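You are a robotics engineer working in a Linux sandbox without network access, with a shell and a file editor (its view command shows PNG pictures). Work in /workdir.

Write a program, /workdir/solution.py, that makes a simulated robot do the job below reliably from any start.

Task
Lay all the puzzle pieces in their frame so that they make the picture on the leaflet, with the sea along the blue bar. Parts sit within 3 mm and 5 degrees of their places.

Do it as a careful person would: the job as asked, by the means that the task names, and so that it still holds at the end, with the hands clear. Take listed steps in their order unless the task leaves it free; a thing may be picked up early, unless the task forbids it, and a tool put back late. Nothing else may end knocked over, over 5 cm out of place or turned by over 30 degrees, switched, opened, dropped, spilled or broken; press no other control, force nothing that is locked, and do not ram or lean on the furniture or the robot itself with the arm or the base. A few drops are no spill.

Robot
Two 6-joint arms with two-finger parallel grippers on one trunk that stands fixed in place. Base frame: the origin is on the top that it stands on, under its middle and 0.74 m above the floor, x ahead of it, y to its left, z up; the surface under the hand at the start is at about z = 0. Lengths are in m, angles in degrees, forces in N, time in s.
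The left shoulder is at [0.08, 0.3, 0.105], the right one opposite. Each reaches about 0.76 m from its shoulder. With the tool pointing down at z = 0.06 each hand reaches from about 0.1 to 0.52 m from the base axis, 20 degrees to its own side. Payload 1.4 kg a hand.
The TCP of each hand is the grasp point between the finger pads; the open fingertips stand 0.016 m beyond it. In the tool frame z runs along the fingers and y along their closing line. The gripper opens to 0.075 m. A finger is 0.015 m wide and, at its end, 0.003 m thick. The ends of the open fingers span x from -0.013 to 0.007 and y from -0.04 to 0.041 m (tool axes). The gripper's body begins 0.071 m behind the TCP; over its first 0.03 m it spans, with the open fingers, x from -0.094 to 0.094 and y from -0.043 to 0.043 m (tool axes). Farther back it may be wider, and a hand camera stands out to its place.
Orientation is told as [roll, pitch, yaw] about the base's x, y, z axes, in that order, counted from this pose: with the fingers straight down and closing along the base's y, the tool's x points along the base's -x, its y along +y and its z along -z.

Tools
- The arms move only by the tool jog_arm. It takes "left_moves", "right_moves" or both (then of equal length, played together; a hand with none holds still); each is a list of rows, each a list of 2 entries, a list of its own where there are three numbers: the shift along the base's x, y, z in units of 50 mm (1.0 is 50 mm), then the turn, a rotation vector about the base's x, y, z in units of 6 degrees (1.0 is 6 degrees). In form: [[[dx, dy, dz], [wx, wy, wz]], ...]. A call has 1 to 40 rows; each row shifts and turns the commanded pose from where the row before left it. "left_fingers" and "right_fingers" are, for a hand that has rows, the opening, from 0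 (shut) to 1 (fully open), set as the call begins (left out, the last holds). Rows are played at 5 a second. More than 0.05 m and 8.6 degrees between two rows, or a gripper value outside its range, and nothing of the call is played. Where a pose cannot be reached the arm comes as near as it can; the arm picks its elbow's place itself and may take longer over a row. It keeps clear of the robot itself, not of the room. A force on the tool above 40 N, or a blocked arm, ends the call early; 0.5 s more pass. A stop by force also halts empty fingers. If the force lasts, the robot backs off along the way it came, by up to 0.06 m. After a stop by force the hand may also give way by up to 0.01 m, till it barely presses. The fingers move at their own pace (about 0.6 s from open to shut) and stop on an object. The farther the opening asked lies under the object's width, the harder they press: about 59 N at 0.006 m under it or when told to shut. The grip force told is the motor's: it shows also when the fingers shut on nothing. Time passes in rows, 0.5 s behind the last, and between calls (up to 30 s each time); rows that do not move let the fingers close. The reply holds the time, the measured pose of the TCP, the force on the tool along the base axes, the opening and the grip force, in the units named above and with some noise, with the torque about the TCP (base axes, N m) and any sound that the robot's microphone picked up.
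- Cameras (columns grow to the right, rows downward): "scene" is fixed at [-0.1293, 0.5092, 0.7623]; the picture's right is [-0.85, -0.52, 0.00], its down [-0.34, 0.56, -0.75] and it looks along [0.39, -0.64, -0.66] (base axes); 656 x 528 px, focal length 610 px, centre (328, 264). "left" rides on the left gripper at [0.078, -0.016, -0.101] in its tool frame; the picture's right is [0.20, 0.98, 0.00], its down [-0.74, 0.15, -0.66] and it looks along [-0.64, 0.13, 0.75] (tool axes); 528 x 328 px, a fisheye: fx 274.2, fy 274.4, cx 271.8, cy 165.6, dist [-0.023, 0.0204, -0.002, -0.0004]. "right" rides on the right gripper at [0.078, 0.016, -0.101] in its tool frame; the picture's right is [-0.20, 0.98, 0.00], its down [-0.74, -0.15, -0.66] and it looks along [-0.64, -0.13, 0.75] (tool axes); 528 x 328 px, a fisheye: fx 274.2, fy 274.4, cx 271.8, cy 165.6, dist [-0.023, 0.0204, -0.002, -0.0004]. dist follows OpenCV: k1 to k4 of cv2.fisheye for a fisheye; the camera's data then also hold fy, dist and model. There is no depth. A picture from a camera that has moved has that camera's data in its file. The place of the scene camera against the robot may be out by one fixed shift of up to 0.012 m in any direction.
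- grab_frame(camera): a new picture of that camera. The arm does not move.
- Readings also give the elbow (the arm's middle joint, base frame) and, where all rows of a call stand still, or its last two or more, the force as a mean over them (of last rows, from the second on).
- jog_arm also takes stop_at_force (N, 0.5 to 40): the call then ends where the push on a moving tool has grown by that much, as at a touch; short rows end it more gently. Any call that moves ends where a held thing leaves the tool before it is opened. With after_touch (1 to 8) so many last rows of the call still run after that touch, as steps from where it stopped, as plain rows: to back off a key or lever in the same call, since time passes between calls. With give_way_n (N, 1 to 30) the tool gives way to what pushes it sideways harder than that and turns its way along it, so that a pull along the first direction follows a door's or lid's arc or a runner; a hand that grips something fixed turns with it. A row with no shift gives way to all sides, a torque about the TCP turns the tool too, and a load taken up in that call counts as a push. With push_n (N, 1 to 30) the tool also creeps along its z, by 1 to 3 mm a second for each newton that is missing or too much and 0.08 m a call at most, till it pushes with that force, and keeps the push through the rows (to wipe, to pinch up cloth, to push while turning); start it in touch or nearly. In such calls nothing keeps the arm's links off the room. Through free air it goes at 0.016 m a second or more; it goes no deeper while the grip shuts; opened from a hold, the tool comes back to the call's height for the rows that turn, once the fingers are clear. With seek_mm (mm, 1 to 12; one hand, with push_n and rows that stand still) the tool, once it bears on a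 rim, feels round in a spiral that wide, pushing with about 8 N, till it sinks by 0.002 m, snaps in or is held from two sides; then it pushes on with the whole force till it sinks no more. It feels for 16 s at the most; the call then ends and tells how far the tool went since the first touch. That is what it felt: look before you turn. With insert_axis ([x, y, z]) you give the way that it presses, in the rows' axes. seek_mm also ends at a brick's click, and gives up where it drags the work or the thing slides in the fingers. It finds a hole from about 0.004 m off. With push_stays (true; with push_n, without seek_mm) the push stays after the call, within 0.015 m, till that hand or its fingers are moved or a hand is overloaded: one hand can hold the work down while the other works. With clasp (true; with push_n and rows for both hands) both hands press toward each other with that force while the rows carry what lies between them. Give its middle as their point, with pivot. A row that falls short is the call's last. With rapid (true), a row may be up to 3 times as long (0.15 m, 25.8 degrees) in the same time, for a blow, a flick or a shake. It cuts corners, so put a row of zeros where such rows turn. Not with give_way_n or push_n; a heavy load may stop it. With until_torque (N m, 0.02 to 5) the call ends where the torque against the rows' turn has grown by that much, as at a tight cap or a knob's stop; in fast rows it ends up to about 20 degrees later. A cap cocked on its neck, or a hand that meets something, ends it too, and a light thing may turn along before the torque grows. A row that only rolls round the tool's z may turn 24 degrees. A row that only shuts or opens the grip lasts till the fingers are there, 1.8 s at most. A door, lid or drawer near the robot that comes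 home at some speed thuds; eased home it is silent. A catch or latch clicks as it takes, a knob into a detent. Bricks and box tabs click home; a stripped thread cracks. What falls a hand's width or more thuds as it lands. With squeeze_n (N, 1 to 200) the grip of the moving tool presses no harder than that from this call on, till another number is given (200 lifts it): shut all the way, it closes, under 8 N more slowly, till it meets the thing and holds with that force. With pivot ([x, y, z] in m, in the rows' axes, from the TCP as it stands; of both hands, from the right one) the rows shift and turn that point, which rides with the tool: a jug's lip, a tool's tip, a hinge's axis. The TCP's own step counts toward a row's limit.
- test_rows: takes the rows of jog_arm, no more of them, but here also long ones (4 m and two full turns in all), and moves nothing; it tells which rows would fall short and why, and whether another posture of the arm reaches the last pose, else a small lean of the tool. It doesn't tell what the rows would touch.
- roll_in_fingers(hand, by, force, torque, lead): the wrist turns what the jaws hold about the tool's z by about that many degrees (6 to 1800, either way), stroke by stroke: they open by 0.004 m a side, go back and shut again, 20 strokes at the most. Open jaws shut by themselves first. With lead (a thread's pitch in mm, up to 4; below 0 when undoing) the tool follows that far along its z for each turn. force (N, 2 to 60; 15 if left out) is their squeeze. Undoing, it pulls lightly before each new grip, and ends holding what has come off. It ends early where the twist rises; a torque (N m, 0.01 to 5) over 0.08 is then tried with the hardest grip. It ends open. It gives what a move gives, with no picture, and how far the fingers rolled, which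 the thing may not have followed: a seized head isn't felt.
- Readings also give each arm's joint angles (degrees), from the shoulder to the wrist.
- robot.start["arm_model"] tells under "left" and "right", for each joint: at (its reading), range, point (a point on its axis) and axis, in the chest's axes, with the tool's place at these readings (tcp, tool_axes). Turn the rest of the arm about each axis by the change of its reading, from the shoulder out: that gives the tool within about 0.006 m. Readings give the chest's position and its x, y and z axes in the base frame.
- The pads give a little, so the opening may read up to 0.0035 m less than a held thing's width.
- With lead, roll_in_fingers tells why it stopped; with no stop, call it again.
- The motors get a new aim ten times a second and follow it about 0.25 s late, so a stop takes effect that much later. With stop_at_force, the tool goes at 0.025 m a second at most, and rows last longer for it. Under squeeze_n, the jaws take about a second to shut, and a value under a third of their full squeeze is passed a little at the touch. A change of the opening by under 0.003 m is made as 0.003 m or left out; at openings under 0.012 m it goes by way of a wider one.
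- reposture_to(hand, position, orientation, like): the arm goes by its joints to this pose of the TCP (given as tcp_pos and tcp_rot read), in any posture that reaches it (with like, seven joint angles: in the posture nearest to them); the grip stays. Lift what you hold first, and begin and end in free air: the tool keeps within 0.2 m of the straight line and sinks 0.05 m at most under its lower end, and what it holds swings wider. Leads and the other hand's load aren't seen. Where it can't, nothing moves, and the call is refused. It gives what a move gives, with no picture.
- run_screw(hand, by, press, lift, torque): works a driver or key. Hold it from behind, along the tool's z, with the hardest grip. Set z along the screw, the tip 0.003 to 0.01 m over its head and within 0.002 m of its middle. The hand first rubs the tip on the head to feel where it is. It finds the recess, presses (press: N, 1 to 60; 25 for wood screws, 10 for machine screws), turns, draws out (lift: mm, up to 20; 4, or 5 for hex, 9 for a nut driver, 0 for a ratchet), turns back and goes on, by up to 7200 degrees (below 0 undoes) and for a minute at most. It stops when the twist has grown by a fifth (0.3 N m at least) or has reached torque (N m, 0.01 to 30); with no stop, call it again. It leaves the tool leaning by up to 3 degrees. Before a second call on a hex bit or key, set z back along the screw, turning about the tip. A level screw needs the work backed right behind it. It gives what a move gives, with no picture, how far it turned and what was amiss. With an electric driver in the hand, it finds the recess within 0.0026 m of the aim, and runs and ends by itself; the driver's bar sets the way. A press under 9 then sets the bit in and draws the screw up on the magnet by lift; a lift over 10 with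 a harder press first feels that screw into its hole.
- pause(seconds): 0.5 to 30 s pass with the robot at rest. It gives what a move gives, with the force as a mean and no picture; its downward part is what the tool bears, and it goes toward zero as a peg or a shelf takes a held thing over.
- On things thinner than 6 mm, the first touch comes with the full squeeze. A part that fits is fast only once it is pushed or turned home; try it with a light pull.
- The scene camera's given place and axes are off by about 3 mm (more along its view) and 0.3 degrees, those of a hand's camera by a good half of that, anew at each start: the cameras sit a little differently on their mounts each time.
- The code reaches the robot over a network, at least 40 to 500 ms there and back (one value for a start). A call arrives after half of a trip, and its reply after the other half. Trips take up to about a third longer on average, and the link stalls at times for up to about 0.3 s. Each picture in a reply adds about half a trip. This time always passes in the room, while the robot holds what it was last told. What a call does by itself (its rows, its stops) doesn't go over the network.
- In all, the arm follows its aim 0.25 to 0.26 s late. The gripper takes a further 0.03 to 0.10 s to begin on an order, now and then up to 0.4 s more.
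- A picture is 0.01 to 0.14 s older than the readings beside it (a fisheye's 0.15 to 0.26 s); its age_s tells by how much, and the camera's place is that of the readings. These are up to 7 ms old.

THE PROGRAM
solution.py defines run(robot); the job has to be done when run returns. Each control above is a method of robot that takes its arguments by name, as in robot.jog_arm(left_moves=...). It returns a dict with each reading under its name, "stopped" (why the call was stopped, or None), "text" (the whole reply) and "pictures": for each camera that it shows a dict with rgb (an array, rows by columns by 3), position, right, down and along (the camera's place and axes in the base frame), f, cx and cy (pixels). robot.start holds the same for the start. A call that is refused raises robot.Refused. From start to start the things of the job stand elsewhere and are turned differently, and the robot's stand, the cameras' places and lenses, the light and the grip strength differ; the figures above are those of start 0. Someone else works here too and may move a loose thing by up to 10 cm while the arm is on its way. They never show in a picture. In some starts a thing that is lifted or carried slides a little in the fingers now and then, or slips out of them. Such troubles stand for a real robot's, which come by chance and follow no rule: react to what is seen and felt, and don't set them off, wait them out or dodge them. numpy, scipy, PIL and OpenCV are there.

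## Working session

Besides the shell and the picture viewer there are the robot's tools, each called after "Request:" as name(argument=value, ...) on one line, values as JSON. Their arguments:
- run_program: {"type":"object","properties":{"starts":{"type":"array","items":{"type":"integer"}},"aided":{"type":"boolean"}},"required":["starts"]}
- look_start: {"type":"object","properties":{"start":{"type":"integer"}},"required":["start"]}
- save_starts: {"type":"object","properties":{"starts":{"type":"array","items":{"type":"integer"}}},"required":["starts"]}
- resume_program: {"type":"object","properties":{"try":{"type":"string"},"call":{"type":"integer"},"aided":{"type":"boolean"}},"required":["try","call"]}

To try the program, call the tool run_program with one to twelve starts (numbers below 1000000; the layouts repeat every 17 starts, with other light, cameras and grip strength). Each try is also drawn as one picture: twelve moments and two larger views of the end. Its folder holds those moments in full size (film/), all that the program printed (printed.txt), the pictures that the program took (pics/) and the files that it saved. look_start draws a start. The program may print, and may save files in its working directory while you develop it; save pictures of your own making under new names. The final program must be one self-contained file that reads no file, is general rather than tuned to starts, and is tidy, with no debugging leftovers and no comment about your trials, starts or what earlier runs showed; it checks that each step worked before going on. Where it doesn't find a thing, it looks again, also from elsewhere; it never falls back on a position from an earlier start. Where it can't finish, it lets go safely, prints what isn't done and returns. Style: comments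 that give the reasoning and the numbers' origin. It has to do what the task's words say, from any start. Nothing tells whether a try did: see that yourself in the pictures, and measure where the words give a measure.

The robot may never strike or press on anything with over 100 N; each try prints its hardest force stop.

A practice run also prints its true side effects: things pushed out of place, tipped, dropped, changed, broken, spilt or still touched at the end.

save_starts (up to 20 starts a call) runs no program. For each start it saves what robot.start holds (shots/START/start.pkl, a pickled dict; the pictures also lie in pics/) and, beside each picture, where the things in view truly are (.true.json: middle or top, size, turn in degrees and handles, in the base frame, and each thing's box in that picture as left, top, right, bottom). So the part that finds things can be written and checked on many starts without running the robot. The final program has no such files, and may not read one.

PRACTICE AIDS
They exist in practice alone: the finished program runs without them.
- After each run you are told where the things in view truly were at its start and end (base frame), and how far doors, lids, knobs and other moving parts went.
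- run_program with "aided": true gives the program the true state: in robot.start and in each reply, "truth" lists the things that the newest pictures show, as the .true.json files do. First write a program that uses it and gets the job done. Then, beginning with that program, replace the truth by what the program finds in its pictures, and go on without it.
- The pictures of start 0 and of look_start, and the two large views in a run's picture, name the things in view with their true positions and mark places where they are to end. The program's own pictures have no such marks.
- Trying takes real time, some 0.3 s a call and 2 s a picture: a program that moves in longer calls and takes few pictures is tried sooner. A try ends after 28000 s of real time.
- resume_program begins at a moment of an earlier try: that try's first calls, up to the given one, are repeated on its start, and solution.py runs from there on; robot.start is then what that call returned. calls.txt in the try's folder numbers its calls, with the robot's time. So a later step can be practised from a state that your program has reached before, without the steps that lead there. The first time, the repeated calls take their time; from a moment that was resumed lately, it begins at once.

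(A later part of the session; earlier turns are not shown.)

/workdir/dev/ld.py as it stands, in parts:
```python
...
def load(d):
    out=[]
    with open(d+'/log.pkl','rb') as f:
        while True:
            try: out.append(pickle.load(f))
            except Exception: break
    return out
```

Request:
run_program(starts=[2024,2025,2026,2027,2028,2029,2030,2031,2032,2033,2034,2035])

```text
start 2024: the program ran to its end; ended at 866 s after 435 calls; force stops 0; side effects: none; picture: runs/023_start2024/film.png
truly, at the start (base frame, m): puzzle frame middle [0.316, 0.15, 0.007], turned -90.0 degrees; puzzle piece middle [0.123, 0.464, 0.012], turned 94.0 degrees; puzzle piece middle [0.457, -0.117, 0.018], turned 78.0 degrees; puzzle piece middle [0.274, 0.499, 0.018], turned 165.0 degrees; puzzle piece middle [0.382, -0.201, 0.018], turned -170.0 degrees; puzzle piece middle [0.371, -0.053, 0.018], turned -4.0 degrees; puzzle piece middle [0.273, -0.062, 0.018], turned 1.0 degrees; puzzle piece middle [0.473, 0.451, 0.018], turned -156.0 degrees; puzzle piece middle [0.365, 0.349, 0.018], turned -4.0 degrees; puzzle piece middle [0.366, 0.446, 0.018], turned -6.0 degrees; puzzle piece middle [0.293, -0.244, 0.018], turned 1.0 degrees; puzzle piece middle [0.125, -0.134, 0.012], turned -140.0 degrees; puzzle piece middle [0.262, 0.349, 0.018], turned 0.0 degrees; round sun piece middle [0.425, 0.554, 0.018], turned 35.0 degrees; second puzzle tray middle [0.363, -0.15, 0.006], turned -91.0 degrees; first puzzle tray middle [0.366, 0.446, 0.006], turned -90.0 degrees
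truly, at the end (base frame, m): puzzle frame middle [0.316, 0.15, 0.007], turned -90.0 degrees; puzzle piece middle [0.268, 0.235, 0.02], turned -90.0 degrees; puzzle piece middle [0.261, 0.186, 0.02], turned -90.0 degrees; puzzle piece middle [0.267, 0.129, 0.02], turned -90.0 degrees; puzzle piece middle [0.261, 0.072, 0.02], turned -90.0 degrees; puzzle piece middle [0.323, 0.228, 0.02], turned -90.0 degrees; puzzle piece middle [0.312, 0.173, 0.02], turned -90.0 degrees; puzzle piece middle [0.324, 0.117, 0.02], turned -90.0 degrees; puzzle piece middle [0.311, 0.066, 0.02], turned -90.0 degrees; puzzle piece middle [0.374, 0.234, 0.02], turned -90.0 degrees; puzzle piece middle [0.368, 0.185, 0.02], turned -90.0 degrees; puzzle piece middle [0.373, 0.129, 0.02], turned -90.0 degrees; puzzle piece middle [0.367, 0.072, 0.02], turned -90.0 degrees; round sun piece middle [0.345, 0.095, 0.02], turned 141.0 degrees; first puzzle tray middle [0.366, 0.446, 0.006], turned -90.0 degrees; box of coloured card middle [-0.005, -0.68, 0.029], turned -180.0 degrees
piece 4 laid, 0.2 mm from its place
piece 5 laid, 1.1 mm from its place
piece 1 laid, 0.4 mm from its place
piece 9 laid, 0.1 mm from its place
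piece 7 laid, 0.5 mm from its place
piece 6 laid, 0.2 mm from its place
piece 8 laid, 0.2 mm from its place
piece 2 laid, 1.1 mm from its place
piece 10 laid, 0.8 mm from its place
piece 11 laid, 0.9 mm from its place
piece 0 laid, 0.9 mm from its place
piece 3 laid, 0.4 mm from its place
piece 12: the fingers did not shut on its knob
piece 12: the fingers did not shut on its knob
piece 12: the fingers did not shut on its knob
piece 12 laid, 0.8 mm from its place
the puzzle is laid

start 2025: the program ran to its end; ended at 714 s after 341 calls; force stops 0; side effects: none; picture: runs/023_start2025/film.png
truly, at the start (base frame, m): puzzle frame middle [0.316, 0.25, 0.007], turned -90.0 degrees; puzzle piece middle [0.265, 0.659, 0.018], turned -1.0 degrees; puzzle piece middle [0.454, -0.001, 0.018], turned 81.0 degrees; puzzle piece middle [0.269, 0.554, 0.018], turned 174.0 degrees; puzzle piece middle [0.338, -0.14, 0.018], turned 107.0 degrees; puzzle piece middle [0.362, 0.058, 0.018], turned -3.0 degrees; puzzle piece middle [0.249, -0.009, 0.018], turned -92.0 degrees; puzzle piece middle [0.464, 0.596, 0.018], turned 99.0 degrees; puzzle piece middle [0.36, 0.461, 0.018], turned -5.0 degrees; puzzle piece middle [0.361, 0.559, 0.018], turned -6.0 degrees; puzzle piece middle [0.252, -0.138, 0.018], turned 2.0 degrees; puzzle piece middle [0.123, 0.024, 0.012], turned 119.0 degrees; puzzle piece middle [0.256, 0.462, 0.018], turned -1.0 degrees; round sun piece middle [0.333, 0.639, 0.018], turned -61.0 degrees; first puzzle tray middle [0.361, 0.559, 0.006], turned -91.0 degrees; second puzzle tray middle [0.356, -0.04, 0.006], turned -90.0 degrees
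truly, at the end (base frame, m): puzzle frame middle [0.316, 0.25, 0.007], turned -90.0 degrees; puzzle piece middle [0.268, 0.334, 0.02], turned -90.0 degrees; puzzle piece middle [0.261, 0.285, 0.02], turned -90.0 degrees; puzzle piece middle [0.267, 0.229, 0.02], turned -90.0 degrees; puzzle piece middle [0.261, 0.173, 0.02], turned -90.0 degrees; puzzle piece middle [0.323, 0.328, 0.02], turned -90.0 degrees; puzzle piece middle [0.31, 0.273, 0.02], turned -90.0 degrees; puzzle piece middle [0.323, 0.217, 0.02], turned -90.0 degrees; puzzle piece middle [0.311, 0.167, 0.02], turned -90.0 degrees; puzzle piece middle [0.372, 0.334, 0.02], turned -90.0 degrees; puzzle piece middle [0.366, 0.285, 0.02], turned -90.0 degrees; puzzle piece middle [0.372, 0.23, 0.02], turned -89.0 degrees; puzzle piece middle [0.367, 0.173, 0.02], turned -90.0 degrees; round sun piece middle [0.345, 0.195, 0.02], turned 73.0 degrees; first puzzle tray middle [0.361, 0.559, 0.006], turned -91.0 degrees; box of coloured card middle [-0.005, -0.58, 0.029], turned -180.0 degrees
piece 1 laid, 0.1 mm from its place
piece 2 laid, 0.5 mm from its place
piece 0 laid, 0.2 mm from its place
piece 3 laid, 0.8 mm from its place
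piece 4 laid, 0.2 mm from its place
piece 5 laid, 0.5 mm from its place
piece 6 laid, 1.0 mm from its place
piece 7 laid, 1.3 mm from its place
piece 8 laid, 0.5 mm from its place
piece 9 laid, 1.5 mm from its place
piece 10 laid, 1.2 mm from its place
piece 11 laid, 1.1 mm from its place
piece 12 laid, 0.8 mm from its place
the puzzle is laid

start 2026: the program ran to its end; ended at 820 s after 438 calls; force stops 0; side effects: none; picture: runs/023_start2026/film.png
truly, at the start (base frame, m): puzzle frame middle [0.266, 0.2, 0.007], turned -90.0 degrees; puzzle piece middle [0.208, 0.589, 0.018], turned -1.0 degrees; puzzle piece middle [0.395, -0.095, 0.018], turned -2.0 degrees; puzzle piece middle [0.081, 0.468, 0.012], turned -9.0 degrees; puzzle piece middle [0.294, -0.182, 0.018], turned -58.0 degrees; puzzle piece middle [0.306, -0.001, 0.018], turned 0.0 degrees; puzzle piece middle [0.208, -0.017, 0.018], turned 5.0 degrees; puzzle piece middle [0.411, 0.484, 0.018], turned -91.0 degrees; puzzle piece middle [0.425, 0.128, 0.012], turned 176.0 degrees; puzzle piece middle [0.318, 0.433, 0.018], turned 29.0 degrees; puzzle piece middle [0.204, -0.202, 0.018], turned 5.0 degrees; puzzle piece middle [0.199, -0.104, 0.018], turned 4.0 degrees; puzzle piece middle [0.202, 0.392, 0.018], turned 0.0 degrees; round sun piece middle [0.347, 0.575, 0.018], turned -75.0 degrees; first puzzle tray middle [0.306, 0.49, 0.006], turned -90.0 degrees; second puzzle tray middle [0.304, -0.099, 0.006], turned -88.0 degrees
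truly, at the end (base frame, m): puzzle frame middle [0.266, 0.2, 0.007], turned -90.0 degrees; puzzle piece middle [0.218, 0.284, 0.02], turned -90.0 degrees; puzzle piece middle [0.211, 0.235, 0.02], turned -90.0 degrees; puzzle piece middle [0.217, 0.179, 0.02], turned -90.0 degrees; puzzle piece middle [0.211, 0.122, 0.02], turned -90.0 degrees; puzzle piece middle [0.273, 0.278, 0.02], turned -90.0 degrees; puzzle piece middle [0.261, 0.223, 0.02], turned -90.0 degrees; puzzle piece middle [0.273, 0.167, 0.02], turned -90.0 degrees; puzzle piece middle [0.261, 0.117, 0.02], turned -90.0 degrees; puzzle piece middle [0.323, 0.284, 0.02], turned -90.0 degrees; puzzle piece middle [0.317, 0.235, 0.02], turned -90.0 degrees; puzzle piece middle [0.323, 0.179, 0.02], turned -90.0 degrees; puzzle piece middle [0.317, 0.122, 0.02], turned -90.0 degrees; round sun piece middle [0.295, 0.144, 0.02], turned 21.0 degrees; first puzzle tray middle [0.306, 0.49, 0.006], turned -90.0 degrees; box of coloured card middle [-0.055, -0.63, 0.029], turned -180.0 degrees
piece 0 laid, 0.6 mm from its place
piece 1 laid, 0.6 mm from its place
piece 4 laid, 0.4 mm from its place
piece 3 laid, 0.3 mm from its place
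piece 5 laid, 0.8 mm from its place
piece 6 laid, 1.2 mm from its place
piece 7 laid, 1.0 mm from its place
piece 8 laid, 0.5 mm from its place
piece 9 laid, 0.6 mm from its place
piece 10 laid, 0.8 mm from its place
piece 11 laid, 1.1 mm from its place
piece 2 laid, 0.4 mm from its place
piece 12 laid, 0.3 mm from its place
the puzzle is laid

start 2027: the program ran to its end; ended at 745 s after 413 calls; force stops 0; side effects: none; picture: runs/023_start2027/film.png
truly, at the start (base frame, m): puzzle frame middle [0.266, -0.25, 0.007], turned -90.0 degrees; puzzle piece middle [0.112, 0.141, 0.012], turned -151.0 degrees; puzzle piece middle [0.359, -0.531, 0.018], turned -98.0 degrees; puzzle piece middle [0.213, 0.034, 0.018], turned 175.0 degrees; puzzle piece middle [0.286, -0.558, 0.018], turned 88.0 degrees; puzzle piece middle [0.312, -0.442, 0.018], turned -3.0 degrees; puzzle piece middle [0.214, -0.454, 0.018], turned 3.0 degrees; puzzle piece middle [0.397, -0.027, 0.018], turned 166.0 degrees; puzzle piece middle [0.306, -0.058, 0.018], turned -4.0 degrees; puzzle piece middle [0.306, 0.04, 0.018], turned -6.0 degrees; puzzle piece middle [0.202, -0.638, 0.018], turned 2.0 degrees; puzzle piece middle [0.044, -0.469, 0.012], turned 58.0 degrees; puzzle piece middle [0.202, -0.058, 0.018], turned 0.0 degrees; round sun piece middle [0.34, 0.131, 0.018], turned -78.0 degrees; second puzzle tray middle [0.306, -0.54, 0.006], turned -90.0 degrees; first puzzle tray middle [0.306, 0.04, 0.006], turned -90.0 degrees
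truly, at the end (base frame, m): puzzle frame middle [0.266, -0.25, 0.007], turned -90.0 degrees; puzzle piece middle [0.218, -0.166, 0.02], turned -90.0 degrees; puzzle piece middle [0.211, -0.215, 0.02], turned -90.0 degrees; puzzle piece middle [0.217, -0.272, 0.02], turned -90.0 degrees; puzzle piece middle [0.211, -0.328, 0.02], turned -90.0 degrees; puzzle piece middle [0.273, -0.172, 0.02], turned -90.0 degrees; puzzle piece middle [0.261, -0.228, 0.02], turned -90.0 degrees; puzzle piece middle [0.273, -0.284, 0.02], turned -90.0 degrees; puzzle piece middle [0.261, -0.334, 0.02], turned -90.0 degrees; puzzle piece middle [0.323, -0.166, 0.02], turned -90.0 degrees; puzzle piece middle [0.317, -0.216, 0.02], turned -90.0 degrees; puzzle piece middle [0.323, -0.271, 0.02], turned -90.0 degrees; puzzle piece middle [0.317, -0.328, 0.02], turned -90.0 degrees; round sun piece middle [0.295, -0.305, 0.02], turned -161.0 degrees; second puzzle tray middle [0.306, -0.54, 0.006], turned -90.0 degrees
piece 0 laid, 0.8 mm from its place
piece 1 laid, 0.7 mm from its place
piece 2 laid, 0.5 mm from its place
piece 3 laid, 0.2 mm from its place
piece 4 laid, 1.2 mm from its place
piece 5 laid, 0.7 mm from its place
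piece 6 laid, 1.1 mm from its place
piece 7 laid, 0.4 mm from its place
piece 8 laid, 0.6 mm from its place
piece 9 laid, 0.5 mm from its place
piece 11 laid, 1.0 mm from its place
piece 10 laid, 0.6 mm from its place
piece 12 laid, 0.7 mm from its place
the puzzle is laid

start 2028: the program ran to its end; ended at 818 s after 424 calls; force stops 0; side effects: none; picture: runs/023_start2028/film.png
truly, at the start (base frame, m): puzzle frame middle [0.316, -0.2, 0.007], turned -90.0 degrees; puzzle piece middle [0.287, 0.162, 0.018], turned -91.0 degrees; puzzle piece middle [0.438, -0.492, 0.018], turned 119.0 degrees; puzzle piece middle [0.153, 0.217, 0.012], turned 11.0 degrees; puzzle piece middle [0.365, -0.595, 0.018], turned -74.0 degrees; puzzle piece middle [0.353, -0.404, 0.018], turned -7.0 degrees; puzzle piece middle [0.254, -0.407, 0.018], turned -1.0 degrees; puzzle piece middle [0.451, 0.155, 0.018], turned 84.0 degrees; puzzle piece middle [0.356, -0.008, 0.018], turned -4.0 degrees; puzzle piece middle [0.356, 0.09, 0.018], turned -6.0 degrees; puzzle piece middle [0.228, -0.59, 0.018], turned -2.0 degrees; puzzle piece middle [0.235, -0.493, 0.018], turned -3.0 degrees; puzzle piece middle [0.252, -0.008, 0.018], turned 0.0 degrees; round sun piece middle [0.423, 0.08, 0.018], turned -39.0 degrees; second puzzle tray middle [0.339, -0.5, 0.006], turned -94.0 degrees; first puzzle tray middle [0.356, 0.09, 0.006], turned -90.0 degrees
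truly, at the end (base frame, m): puzzle frame middle [0.316, -0.2, 0.007], turned -90.0 degrees; puzzle piece middle [0.267, -0.117, 0.02], turned -90.0 degrees; puzzle piece middle [0.261, -0.166, 0.02], turned -90.0 degrees; puzzle piece middle [0.267, -0.223, 0.02], turned -90.0 degrees; puzzle piece middle [0.261, -0.278, 0.02], turned -90.0 degrees; puzzle piece middle [0.322, -0.122, 0.02], turned -90.0 degrees; puzzle piece middle [0.311, -0.178, 0.02], turned -90.0 degrees; puzzle piece middle [0.323, -0.234, 0.02], turned -90.0 degrees; puzzle piece middle [0.31, -0.284, 0.02], turned -90.0 degrees; puzzle piece middle [0.373, -0.117, 0.02], turned -90.0 degrees; puzzle piece middle [0.367, -0.166, 0.02], turned -90.0 degrees; puzzle piece middle [0.373, -0.221, 0.02], turned -90.0 degrees; puzzle piece middle [0.368, -0.278, 0.02], turned -90.0 degrees; round sun piece middle [0.344, -0.256, 0.02], turned -61.0 degrees; second puzzle tray middle [0.339, -0.5, 0.006], turned -94.0 degrees
piece 0: it does not lie right
piece 0 laid, 1.0 mm from its place
piece 1 laid, 0.8 mm from its place
piece 3 laid, 0.3 mm from its place
piece 4 laid, 0.8 mm from its place
piece 5 laid, 0.7 mm from its place
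piece 7 laid, 0.8 mm from its place
piece 8 laid, 0.8 mm from its place
piece 9 laid, 0.4 mm from its place
piece 10 laid, 1.1 mm from its place
piece 11 laid, 0.8 mm from its place
piece 2 laid, 0.6 mm from its place
piece 6 laid, 0.3 mm from its place
piece 12: the fingers do not get to its knob
piece 12 laid, 1.2 mm from its place
the puzzle is laid

start 2029: the program ran to its end; ended at 841 s after 443 calls; force stops 0; side effects: none; picture: runs/023_start2029/film.png
truly, at the start (base frame, m): puzzle frame middle [0.266, 0.2, 0.007], turned -90.0 degrees; puzzle piece middle [0.217, 0.59, 0.018], turned 0.0 degrees; puzzle piece middle [0.421, -0.064, 0.018], turned -116.0 degrees; puzzle piece middle [0.223, 0.485, 0.018], turned 175.0 degrees; puzzle piece middle [0.3, -0.089, 0.018], turned -6.0 degrees; puzzle piece middle [0.337, 0.012, 0.018], turned 90.0 degrees; puzzle piece middle [0.214, -0.004, 0.018], turned 3.0 degrees; puzzle piece middle [0.42, 0.558, 0.018], turned -134.0 degrees; puzzle piece middle [0.419, 0.256, 0.012], turned 27.0 degrees; puzzle piece middle [0.33, 0.447, 0.018], turned 141.0 degrees; puzzle piece middle [0.202, -0.188, 0.018], turned 2.0 degrees; puzzle piece middle [0.093, -0.084, 0.012], turned -92.0 degrees; puzzle piece middle [0.212, 0.394, 0.018], turned 0.0 degrees; round sun piece middle [0.33, 0.557, 0.018], turned 156.0 degrees; first puzzle tray middle [0.315, 0.492, 0.006], turned -90.0 degrees; second puzzle tray middle [0.306, -0.09, 0.006], turned -90.0 degrees
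truly, at the end (base frame, m): puzzle frame middle [0.266, 0.2, 0.007], turned -90.0 degrees; puzzle piece middle [0.218, 0.285, 0.02], turned -90.0 degrees; puzzle piece middle [0.211, 0.236, 0.02], turned -90.0 degrees; puzzle piece middle [0.217, 0.179, 0.02], turned -90.0 degrees; puzzle piece middle [0.211, 0.122, 0.02], turned -90.0 degrees; puzzle piece middle [0.272, 0.278, 0.02], turned -90.0 degrees; puzzle piece middle [0.261, 0.223, 0.02], turned -90.0 degrees; puzzle piece middle [0.274, 0.167, 0.02], turned -90.0 degrees; puzzle piece middle [0.261, 0.117, 0.02], turned -90.0 degrees; puzzle piece middle [0.323, 0.284, 0.02], turned -90.0 degrees; puzzle piece middle [0.317, 0.234, 0.02], turned -90.0 degrees; puzzle piece middle [0.323, 0.179, 0.02], turned -90.0 degrees; puzzle piece middle [0.317, 0.122, 0.02], turned -90.0 degrees; round sun piece middle [0.295, 0.145, 0.02], turned -104.0 degrees; first puzzle tray middle [0.315, 0.492, 0.006], turned -90.0 degrees; box of coloured card middle [-0.055, -0.63, 0.029], turned -180.0 degrees
piece 1 laid, 1.4 mm from its place
piece 2 laid, 1.6 mm from its place
piece 3: it does not go into its hole
piece 2 laid, 1.1 mm from its place
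piece 3 laid, 0.6 mm from its place
piece 4 laid, 1.1 mm from its place
piece 5 laid, 0.4 mm from its place
piece 6 laid, 0.4 mm from its place
piece 7 laid, 0.5 mm from its place
piece 8 laid, 0.9 mm from its place
piece 9 laid, 0.8 mm from its place
piece 10 laid, 0.8 mm from its place
piece 11 laid, 0.9 mm from its place
piece 0 laid, 0.8 mm from its place
piece 12 laid, 0.8 mm from its place
the puzzle is laid

start 2030: the program ran to its end; ended at 761 s after 430 calls; force stops 0; side effects: none; picture: runs/023_start2030/film.png
truly, at the start (base frame, m): puzzle frame middle [0.316, 0.25, 0.007], turned -90.0 degrees; puzzle piece middle [0.109, 0.543, 0.012], turned 57.0 degrees; puzzle piece middle [0.47, -0.006, 0.018], turned 174.0 degrees; puzzle piece middle [0.262, 0.615, 0.018], turned -175.0 degrees; puzzle piece middle [0.357, -0.049, 0.018], turned -6.0 degrees; puzzle piece middle [0.369, 0.048, 0.018], turned -3.0 degrees; puzzle piece middle [0.271, 0.037, 0.018], turned 3.0 degrees; puzzle piece middle [0.461, 0.534, 0.018], turned -91.0 degrees; puzzle piece middle [0.356, 0.442, 0.018], turned -4.0 degrees; puzzle piece middle [0.356, 0.54, 0.018], turned -6.0 degrees; puzzle piece middle [0.258, -0.147, 0.018], turned 2.0 degrees; puzzle piece middle [0.121, -0.093, 0.012], turned 106.0 degrees; puzzle piece middle [0.252, 0.442, 0.018], turned 0.0 degrees; round sun piece middle [0.427, 0.627, 0.018], turned -144.0 degrees; first puzzle tray middle [0.356, 0.54, 0.006], turned -90.0 degrees; second puzzle tray middle [0.363, -0.049, 0.006], turned -90.0 degrees
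truly, at the end (base frame, m): puzzle frame middle [0.316, 0.25, 0.007], turned -90.0 degrees; puzzle piece middle [0.268, 0.335, 0.02], turned -90.0 degrees; puzzle piece middle [0.261, 0.285, 0.02], turned -90.0 degrees; puzzle piece middle [0.267, 0.228, 0.02], turned -90.0 degrees; puzzle piece middle [0.261, 0.172, 0.02], turned -90.0 degrees; puzzle piece middle [0.323, 0.328, 0.02], turned -90.0 degrees; puzzle piece middle [0.312, 0.273, 0.02], turned -90.0 degrees; puzzle piece middle [0.324, 0.217, 0.02], turned -90.0 degrees; puzzle piece middle [0.311, 0.166, 0.02], turned -90.0 degrees; puzzle piece middle [0.373, 0.334, 0.02], turned -90.0 degrees; puzzle piece middle [0.367, 0.285, 0.02], turned -90.0 degrees; puzzle piece middle [0.373, 0.229, 0.02], turned -90.0 degrees; puzzle piece middle [0.367, 0.172, 0.02], turned -90.0 degrees; round sun piece middle [0.344, 0.195, 0.02], turned -52.0 degrees; first puzzle tray middle [0.356, 0.54, 0.006], turned -90.0 degrees; box of coloured card middle [-0.005, -0.58, 0.029], turned -180.0 degrees
piece 1 laid, 0.4 mm from its place
piece 2 laid, 0.3 mm from its place
piece 3 laid, 0.7 mm from its place
piece 4 laid, 0.3 mm from its place
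piece 5 laid, 0.3 mm from its place
piece 6 laid, 0.5 mm from its place
piece 7 laid, 0.3 mm from its place
piece 8 laid, 0.4 mm from its place
piece 9 laid, 0.6 mm from its place
piece 11 laid, 0.7 mm from its place
piece 10 laid, 0.3 mm from its place
piece 0 laid, 0.6 mm from its place
piece 12 laid, 1.1 mm from its place
the puzzle is laid

start 2031: the program ran to its end; ended at 941 s after 446 calls; force stops 0; side effects: none; picture: runs/023_start2031/film.png
truly, at the start (base frame, m): puzzle frame middle [0.316, -0.2, 0.007], turned -90.0 degrees; puzzle piece middle [0.258, 0.189, 0.018], turned -1.0 degrees; puzzle piece middle [0.437, -0.474, 0.018], turned 31.0 degrees; puzzle piece middle [0.263, 0.084, 0.018], turned 175.0 degrees; puzzle piece middle [0.474, -0.591, 0.018], turned -94.0 degrees; puzzle piece middle [0.473, -0.216, 0.012], turned -11.0 degrees; puzzle piece middle [0.267, -0.41, 0.018], turned 4.0 degrees; puzzle piece middle [0.451, 0.119, 0.018], turned -114.0 degrees; puzzle piece middle [0.441, 0.012, 0.018], turned -144.0 degrees; puzzle piece middle [0.356, 0.09, 0.018], turned -6.0 degrees; puzzle piece middle [0.257, -0.595, 0.018], turned 3.0 degrees; puzzle piece middle [0.123, -0.463, 0.012], turned 139.0 degrees; puzzle piece middle [0.252, -0.008, 0.018], turned 0.0 degrees; round sun piece middle [0.32, 0.198, 0.018], turned -26.0 degrees; first puzzle tray middle [0.356, 0.09, 0.006], turned -90.0 degrees; second puzzle tray middle [0.36, -0.495, 0.006], turned -89.0 degrees
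truly, at the end (base frame, m): puzzle frame middle [0.317, -0.2, 0.007], turned -90.0 degrees; puzzle piece middle [0.268, -0.116, 0.02], turned -90.0 degrees; puzzle piece middle [0.261, -0.166, 0.02], turned -90.0 degrees; puzzle piece middle [0.267, -0.223, 0.02], turned -90.0 degrees; puzzle piece middle [0.261, -0.278, 0.02], turned -90.0 degrees; puzzle piece middle [0.323, -0.122, 0.02], turned -90.0 degrees; puzzle piece middle [0.311, -0.178, 0.02], turned -90.0 degrees; puzzle piece middle [0.323, -0.234, 0.02], turned -90.0 degrees; puzzle piece middle [0.311, -0.285, 0.02], turned -90.0 degrees; puzzle piece middle [0.373, -0.116, 0.02], turned -90.0 degrees; puzzle piece middle [0.367, -0.166, 0.02], turned -90.0 degrees; puzzle piece middle [0.373, -0.221, 0.02], turned -90.0 degrees; puzzle piece middle [0.367, -0.278, 0.02], turned -90.0 degrees; round sun piece middle [0.344, -0.256, 0.02], turned -67.0 degrees; second puzzle tray middle [0.36, -0.495, 0.006], turned -89.0 degrees
piece 0 laid, 0.6 mm from its place
piece 1 laid, 1.2 mm from its place
piece 2 laid, 0.9 mm from its place
piece 3: it does not go into its hole
piece 3 laid, 0.2 mm from its place
piece 5 laid, 0.9 mm from its place
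piece 7 laid, 0.8 mm from its place
piece 8 laid, 0.1 mm from its place
piece 9 laid, 1.0 mm from its place
piece 10 laid, 1.0 mm from its place
piece 11 laid, 0.7 mm from its place
piece 6 laid, 0.9 mm from its place
piece 4 laid, 0.7 mm from its place
piece 12 laid, 1.1 mm from its place
the puzzle is laid

start 2032: the program ran to its end; ended at 694 s after 367 calls; force stops 0; side effects: none; picture: runs/023_start2032/film.png
truly, at the start (base frame, m): puzzle frame middle [0.266, 0.2, 0.007], turned -90.0 degrees; puzzle piece middle [0.208, 0.589, 0.018], turned -1.0 degrees; puzzle piece middle [0.406, -0.094, 0.018], turned -4.0 degrees; puzzle piece middle [0.104, 0.572, 0.012], turned -75.0 degrees; puzzle piece middle [0.309, -0.094, 0.018], turned -6.0 degrees; puzzle piece middle [0.334, -0.009, 0.018], turned 166.0 degrees; puzzle piece middle [0.223, -0.008, 0.018], turned 3.0 degrees; puzzle piece middle [0.409, 0.434, 0.018], turned -172.0 degrees; puzzle piece middle [0.306, 0.392, 0.018], turned -4.0 degrees; puzzle piece middle [0.318, 0.513, 0.018], turned -104.0 degrees; puzzle piece middle [0.237, -0.192, 0.018], turned -162.0 degrees; puzzle piece middle [0.049, -0.098, 0.012], turned -14.0 degrees; puzzle piece middle [0.202, 0.392, 0.018], turned 0.0 degrees; round sun piece middle [0.408, 0.573, 0.018], turned 128.0 degrees; puzzle leaflet middle [0.586, 0.2, 0.133], turned -90.0 degrees; second puzzle tray middle [0.315, -0.095, 0.006], turned -90.0 degrees
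truly, at the end (base frame, m): puzzle frame middle [0.266, 0.2, 0.007], turned -90.0 degrees; puzzle piece middle [0.218, 0.284, 0.02], turned -90.0 degrees; puzzle piece middle [0.211, 0.235, 0.02], turned -90.0 degrees; puzzle piece middle [0.217, 0.178, 0.02], turned -90.0 degrees; puzzle piece middle [0.212, 0.123, 0.02], turned -90.0 degrees; puzzle piece middle [0.272, 0.279, 0.02], turned -90.0 degrees; puzzle piece middle [0.261, 0.223, 0.02], turned -90.0 degrees; puzzle piece middle [0.273, 0.167, 0.02], turned -90.0 degrees; puzzle piece middle [0.261, 0.117, 0.02], turned -89.0 degrees; puzzle piece middle [0.322, 0.284, 0.02], turned -90.0 degrees; puzzle piece middle [0.316, 0.236, 0.02], turned -90.0 degrees; puzzle piece middle [0.322, 0.18, 0.02], turned -90.0 degrees; puzzle piece middle [0.317, 0.123, 0.02], turned -90.0 degrees; round sun piece middle [0.295, 0.145, 0.02], turned -126.0 degrees; first puzzle tray middle [0.306, 0.49, 0.006], turned -90.0 degrees; box of coloured card middle [-0.055, -0.63, 0.029], turned -180.0 degrees
piece 0 laid, 1.1 mm from its place
piece 2 laid, 0.5 mm from its place
piece 5 laid, 1.0 mm from its place
piece 4 laid, 0.9 mm from its place
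piece 1 laid, 0.7 mm from its place
piece 3 laid, 0.5 mm from its place
piece 6 laid, 0.6 mm from its place
piece 7 laid, 0.6 mm from its place
piece 8 laid, 1.1 mm from its place
piece 9 laid, 1.1 mm from its place
piece 10 laid, 1.6 mm from its place
piece 11 laid, 1.3 mm from its place
piece 12 laid, 1.2 mm from its place
the puzzle is laid

start 2033: the program ran to its end; ended at 741 s after 386 calls; force stops 0; side effects: none; picture: runs/023_start2033/film.png
truly, at the start (base frame, m): puzzle frame middle [0.316, -0.2, 0.007], turned -90.0 degrees; puzzle piece middle [0.267, 0.197, 0.018], turned -2.0 degrees; puzzle piece middle [0.438, -0.606, 0.018], turned 125.0 degrees; puzzle piece middle [0.27, 0.092, 0.018], turned 173.0 degrees; puzzle piece middle [0.328, -0.562, 0.018], turned -82.0 degrees; puzzle piece middle [0.428, -0.406, 0.018], turned 8.0 degrees; puzzle piece middle [0.255, -0.424, 0.018], turned 6.0 degrees; puzzle piece middle [0.462, 0.13, 0.018], turned 162.0 degrees; puzzle piece middle [0.461, 0.005, 0.018], turned 48.0 degrees; puzzle piece middle [0.363, 0.096, 0.018], turned -7.0 degrees; puzzle piece middle [0.252, -0.609, 0.018], turned 5.0 degrees; puzzle piece middle [0.246, -0.511, 0.018], turned 4.0 degrees; puzzle piece middle [0.256, 0.001, 0.018], turned -2.0 degrees; round sun piece middle [0.365, 0.18, 0.018], turned -92.0 degrees; second puzzle tray middle [0.351, -0.506, 0.006], turned -87.0 degrees; first puzzle tray middle [0.363, 0.096, 0.006], turned -92.0 degrees
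truly, at the end (base frame, m): puzzle frame middle [0.316, -0.2, 0.007], turned -90.0 degrees; puzzle piece middle [0.268, -0.116, 0.02], turned -90.0 degrees; puzzle piece middle [0.261, -0.165, 0.02], turned -90.0 degrees; puzzle piece middle [0.267, -0.222, 0.02], turned -90.0 degrees; puzzle piece middle [0.261, -0.278, 0.02], turned -90.0 degrees; puzzle piece middle [0.323, -0.122, 0.02], turned -90.0 degrees; puzzle piece middle [0.311, -0.178, 0.02], turned -90.0 degrees; puzzle piece middle [0.323, -0.234, 0.02], turned -90.0 degrees; puzzle piece middle [0.311, -0.284, 0.02], turned -90.0 degrees; puzzle piece middle [0.372, -0.116, 0.02], turned -90.0 degrees; puzzle piece middle [0.367, -0.166, 0.02], turned -90.0 degrees; puzzle piece middle [0.373, -0.221, 0.02], turned -90.0 degrees; puzzle piece middle [0.366, -0.278, 0.02], turned -90.0 degrees; round sun piece middle [0.345, -0.255, 0.02], turned 21.0 degrees; second puzzle tray middle [0.351, -0.506, 0.006], turned -87.0 degrees
piece 0 laid, 0.3 mm from its place
piece 1 laid, 0.6 mm from its place
piece 2 laid, 0.3 mm from its place
piece 3 laid, 0.3 mm from its place
piece 4 laid, 1.2 mm from its place
piece 5 laid, 0.7 mm from its place
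piece 7 laid, 0.8 mm from its place
piece 8 laid, 0.8 mm from its place
piece 9 laid, 0.9 mm from its place
piece 10 laid, 1.2 mm from its place
piece 11 laid, 1.5 mm from its place
piece 6 laid, 0.5 mm from its place
piece 12 laid, 0.4 mm from its place
the puzzle is laid

start 2034: the program ran to its end; ended at 931 s after 451 calls; force stops 0; side effects: none; picture: runs/023_start2034/film.png
truly, at the start (base frame, m): puzzle frame middle [0.316, -0.1, 0.007], turned -90.0 degrees; puzzle piece middle [0.169, 0.327, 0.012], turned -12.0 degrees; puzzle piece middle [0.379, -0.389, 0.018], turned -37.0 degrees; puzzle piece middle [0.247, 0.214, 0.018], turned -169.0 degrees; puzzle piece middle [0.356, -0.548, 0.018], turned 129.0 degrees; puzzle piece middle [0.477, -0.05, 0.012], turned -138.0 degrees; puzzle piece middle [0.251, -0.362, 0.018], turned 6.0 degrees; puzzle piece middle [0.461, 0.184, 0.018], turned -91.0 degrees; puzzle piece middle [0.356, 0.092, 0.018], turned -4.0 degrees; puzzle piece middle [0.356, 0.19, 0.018], turned -6.0 degrees; puzzle piece middle [0.248, -0.547, 0.018], turned 5.0 degrees; puzzle piece middle [0.243, -0.449, 0.018], turned 4.0 degrees; puzzle piece middle [0.252, 0.092, 0.018], turned 0.0 degrees; round sun piece middle [0.392, 0.27, 0.018], turned -175.0 degrees; first puzzle tray middle [0.356, 0.19, 0.006], turned -90.0 degrees; second puzzle tray middle [0.347, -0.444, 0.006], turned -87.0 degrees
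truly, at the end (base frame, m): puzzle frame middle [0.316, -0.1, 0.007], turned -90.0 degrees; puzzle piece middle [0.268, -0.016, 0.02], turned -90.0 degrees; puzzle piece middle [0.261, -0.066, 0.02], turned -90.0 degrees; puzzle piece middle [0.267, -0.123, 0.02], turned -90.0 degrees; puzzle piece middle [0.261, -0.178, 0.02], turned -90.0 degrees; puzzle piece middle [0.323, -0.022, 0.02], turned -91.0 degrees; puzzle piece middle [0.311, -0.078, 0.02], turned -90.0 degrees; puzzle piece middle [0.323, -0.134, 0.02], turned -90.0 degrees; puzzle piece middle [0.311, -0.184, 0.02], turned -90.0 degrees; puzzle piece middle [0.374, -0.017, 0.02], turned -91.0 degrees; puzzle piece middle [0.367, -0.066, 0.02], turned -90.0 degrees; puzzle piece middle [0.372, -0.122, 0.02], turned -90.0 degrees; puzzle piece middle [0.367, -0.178, 0.02], turned -90.0 degrees; round sun piece middle [0.345, -0.157, 0.02], turned -48.0 degrees; second puzzle tray middle [0.347, -0.444, 0.006], turned -87.0 degrees; first puzzle tray middle [0.356, 0.19, 0.006], turned -90.0 degrees
piece 0 laid, 0.6 mm from its place
piece 1 laid, 0.6 mm from its place
piece 3 laid, 0.2 mm from its place
piece 5 laid, 1.3 mm from its place
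piece 8 laid, 1.0 mm from its place
piece 7 laid, 0.3 mm from its place
piece 9 laid, 1.5 mm from its place
piece 10 laid, 2.0 mm from its place
piece 11 laid, 1.3 mm from its place
piece 2 laid, 0.5 mm from its place
piece 6 laid, 1.1 mm from its place
piece 4 laid, 0.3 mm from its place
piece 12 laid, 0.9 mm from its place
the puzzle is laid

start 2035: the program ran to its end; ended at 980 s after 476 calls; force stops 0; side effects: none; picture: runs/023_start2035/film.png
truly, at the start (base frame, m): puzzle frame middle [0.32, -0.206, 0.007], turned -90.0 degrees; puzzle piece middle [0.303, 0.182, 0.018], turned -137.0 degrees; puzzle piece middle [0.448, -0.598, 0.018], turned -82.0 degrees; puzzle piece middle [0.115, 0.123, 0.012], turned 177.0 degrees; puzzle piece middle [0.356, -0.499, 0.018], turned -6.0 degrees; puzzle piece middle [0.402, -0.415, 0.018], turned -172.0 degrees; puzzle piece middle [0.271, -0.412, 0.018], turned 2.0 degrees; puzzle piece middle [0.461, 0.084, 0.018], turned -91.0 degrees; puzzle piece middle [0.356, -0.008, 0.018], turned -4.0 degrees; puzzle piece middle [0.356, 0.09, 0.018], turned -6.0 degrees; puzzle piece middle [0.141, -0.564, 0.012], turned 65.0 degrees; puzzle piece middle [0.252, -0.008, 0.018], turned 0.0 degrees; round sun piece middle [0.44, 0.189, 0.018], turned 96.0 degrees; first puzzle tray middle [0.356, 0.09, 0.006], turned -90.0 degrees; second puzzle tray middle [0.361, -0.5, 0.006], turned -91.0 degrees; puzzle leaflet middle [0.635, -0.2, 0.133], turned -90.0 degrees
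truly, at the end (base frame, m): puzzle frame middle [0.32, -0.206, 0.007], turned -90.0 degrees; puzzle piece middle [0.271, -0.122, 0.02], turned -90.0 degrees; puzzle piece middle [0.265, -0.171, 0.02], turned -90.0 degrees; puzzle piece middle [0.27, -0.228, 0.02], turned -90.0 degrees; puzzle piece middle [0.264, -0.284, 0.02], turned -90.0 degrees; puzzle piece middle [0.327, -0.128, 0.02], turned -90.0 degrees; puzzle piece middle [0.314, -0.183, 0.02], turned -90.0 degrees; puzzle piece middle [0.327, -0.24, 0.02], turned -90.0 degrees; puzzle piece middle [0.314, -0.289, 0.02], turned -90.0 degrees; puzzle piece middle [0.377, -0.122, 0.02], turned -91.0 degrees; puzzle piece middle [0.37, -0.171, 0.02], turned -90.0 degrees; puzzle piece middle [0.376, -0.227, 0.02], turned -90.0 degrees; puzzle piece middle [0.37, -0.284, 0.02], turned -91.0 degrees; round sun piece middle [0.347, -0.261, 0.02], turned 24.0 degrees; second puzzle tray middle [0.361, -0.5, 0.006], turned -91.0 degrees
piece 1 laid, 0.2 mm from its place
piece 2 laid, 0.2 mm from its place
piece 3 laid, 0.8 mm from its place
piece 4 laid, 0.7 mm from its place
piece 5 laid, 0.8 mm from its place
piece 7 laid, 0.4 mm from its place
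piece 8 laid, 0.1 mm from its place
piece 10 laid, 0.7 mm from its place
piece 11 laid, 0.9 mm from its place
piece 6 laid, 0.5 mm from its place
piece 0 laid, 0.3 mm from its place
piece 9 laid, 1.2 mm from its place
piece 12 laid, 0.9 mm from its place
the puzzle is laid
```

```bash
cd /workdir && python3 - <<'E'
import os,json,glob
from PIL import Image,ImageDraw
d='runs/023_start2024/pics/'
p=sorted(f for f in os.listdir(d) if f.endswith('png'))[-24:]
m=Image.new('RGB',(6*260,4*240))
for i,f in enumerate(p):
    im=Image.open(d+f).convert('RGB').crop((190,50,350,198)).resize((260,240),Image.LANCZOS)
    j=json.load(open(d+f[:-3]+'json'))
    ImageDraw.Draw(im).text((3,3),f[:5]+' '+str([round(1000*v) for v in j['position']]),fill='white')
    m.paste(im,(i%6*260,i//6*240))
m.save('/tmp/sun2024.png')
m=Image.new('RGB',(4*396,4*200))
for i,d in enumerate(sorted(glob.glob('runs/023_start*'))+['runs/022_start2003']):
    f=sorted(glob.glob(d+'/pics/*.png'))[-1]
    im=Image.open(f).convert('RGB').crop((0,0,528,266)).resize((396,200),Image.LANCZOS)
    ImageDraw.Draw(im).text((3,3),d[-4:],fill='white'); m.paste(im,(i%4*396,i//4*200))
m.save('/tmp/ends.png')
E
```

```text
(no output)
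```

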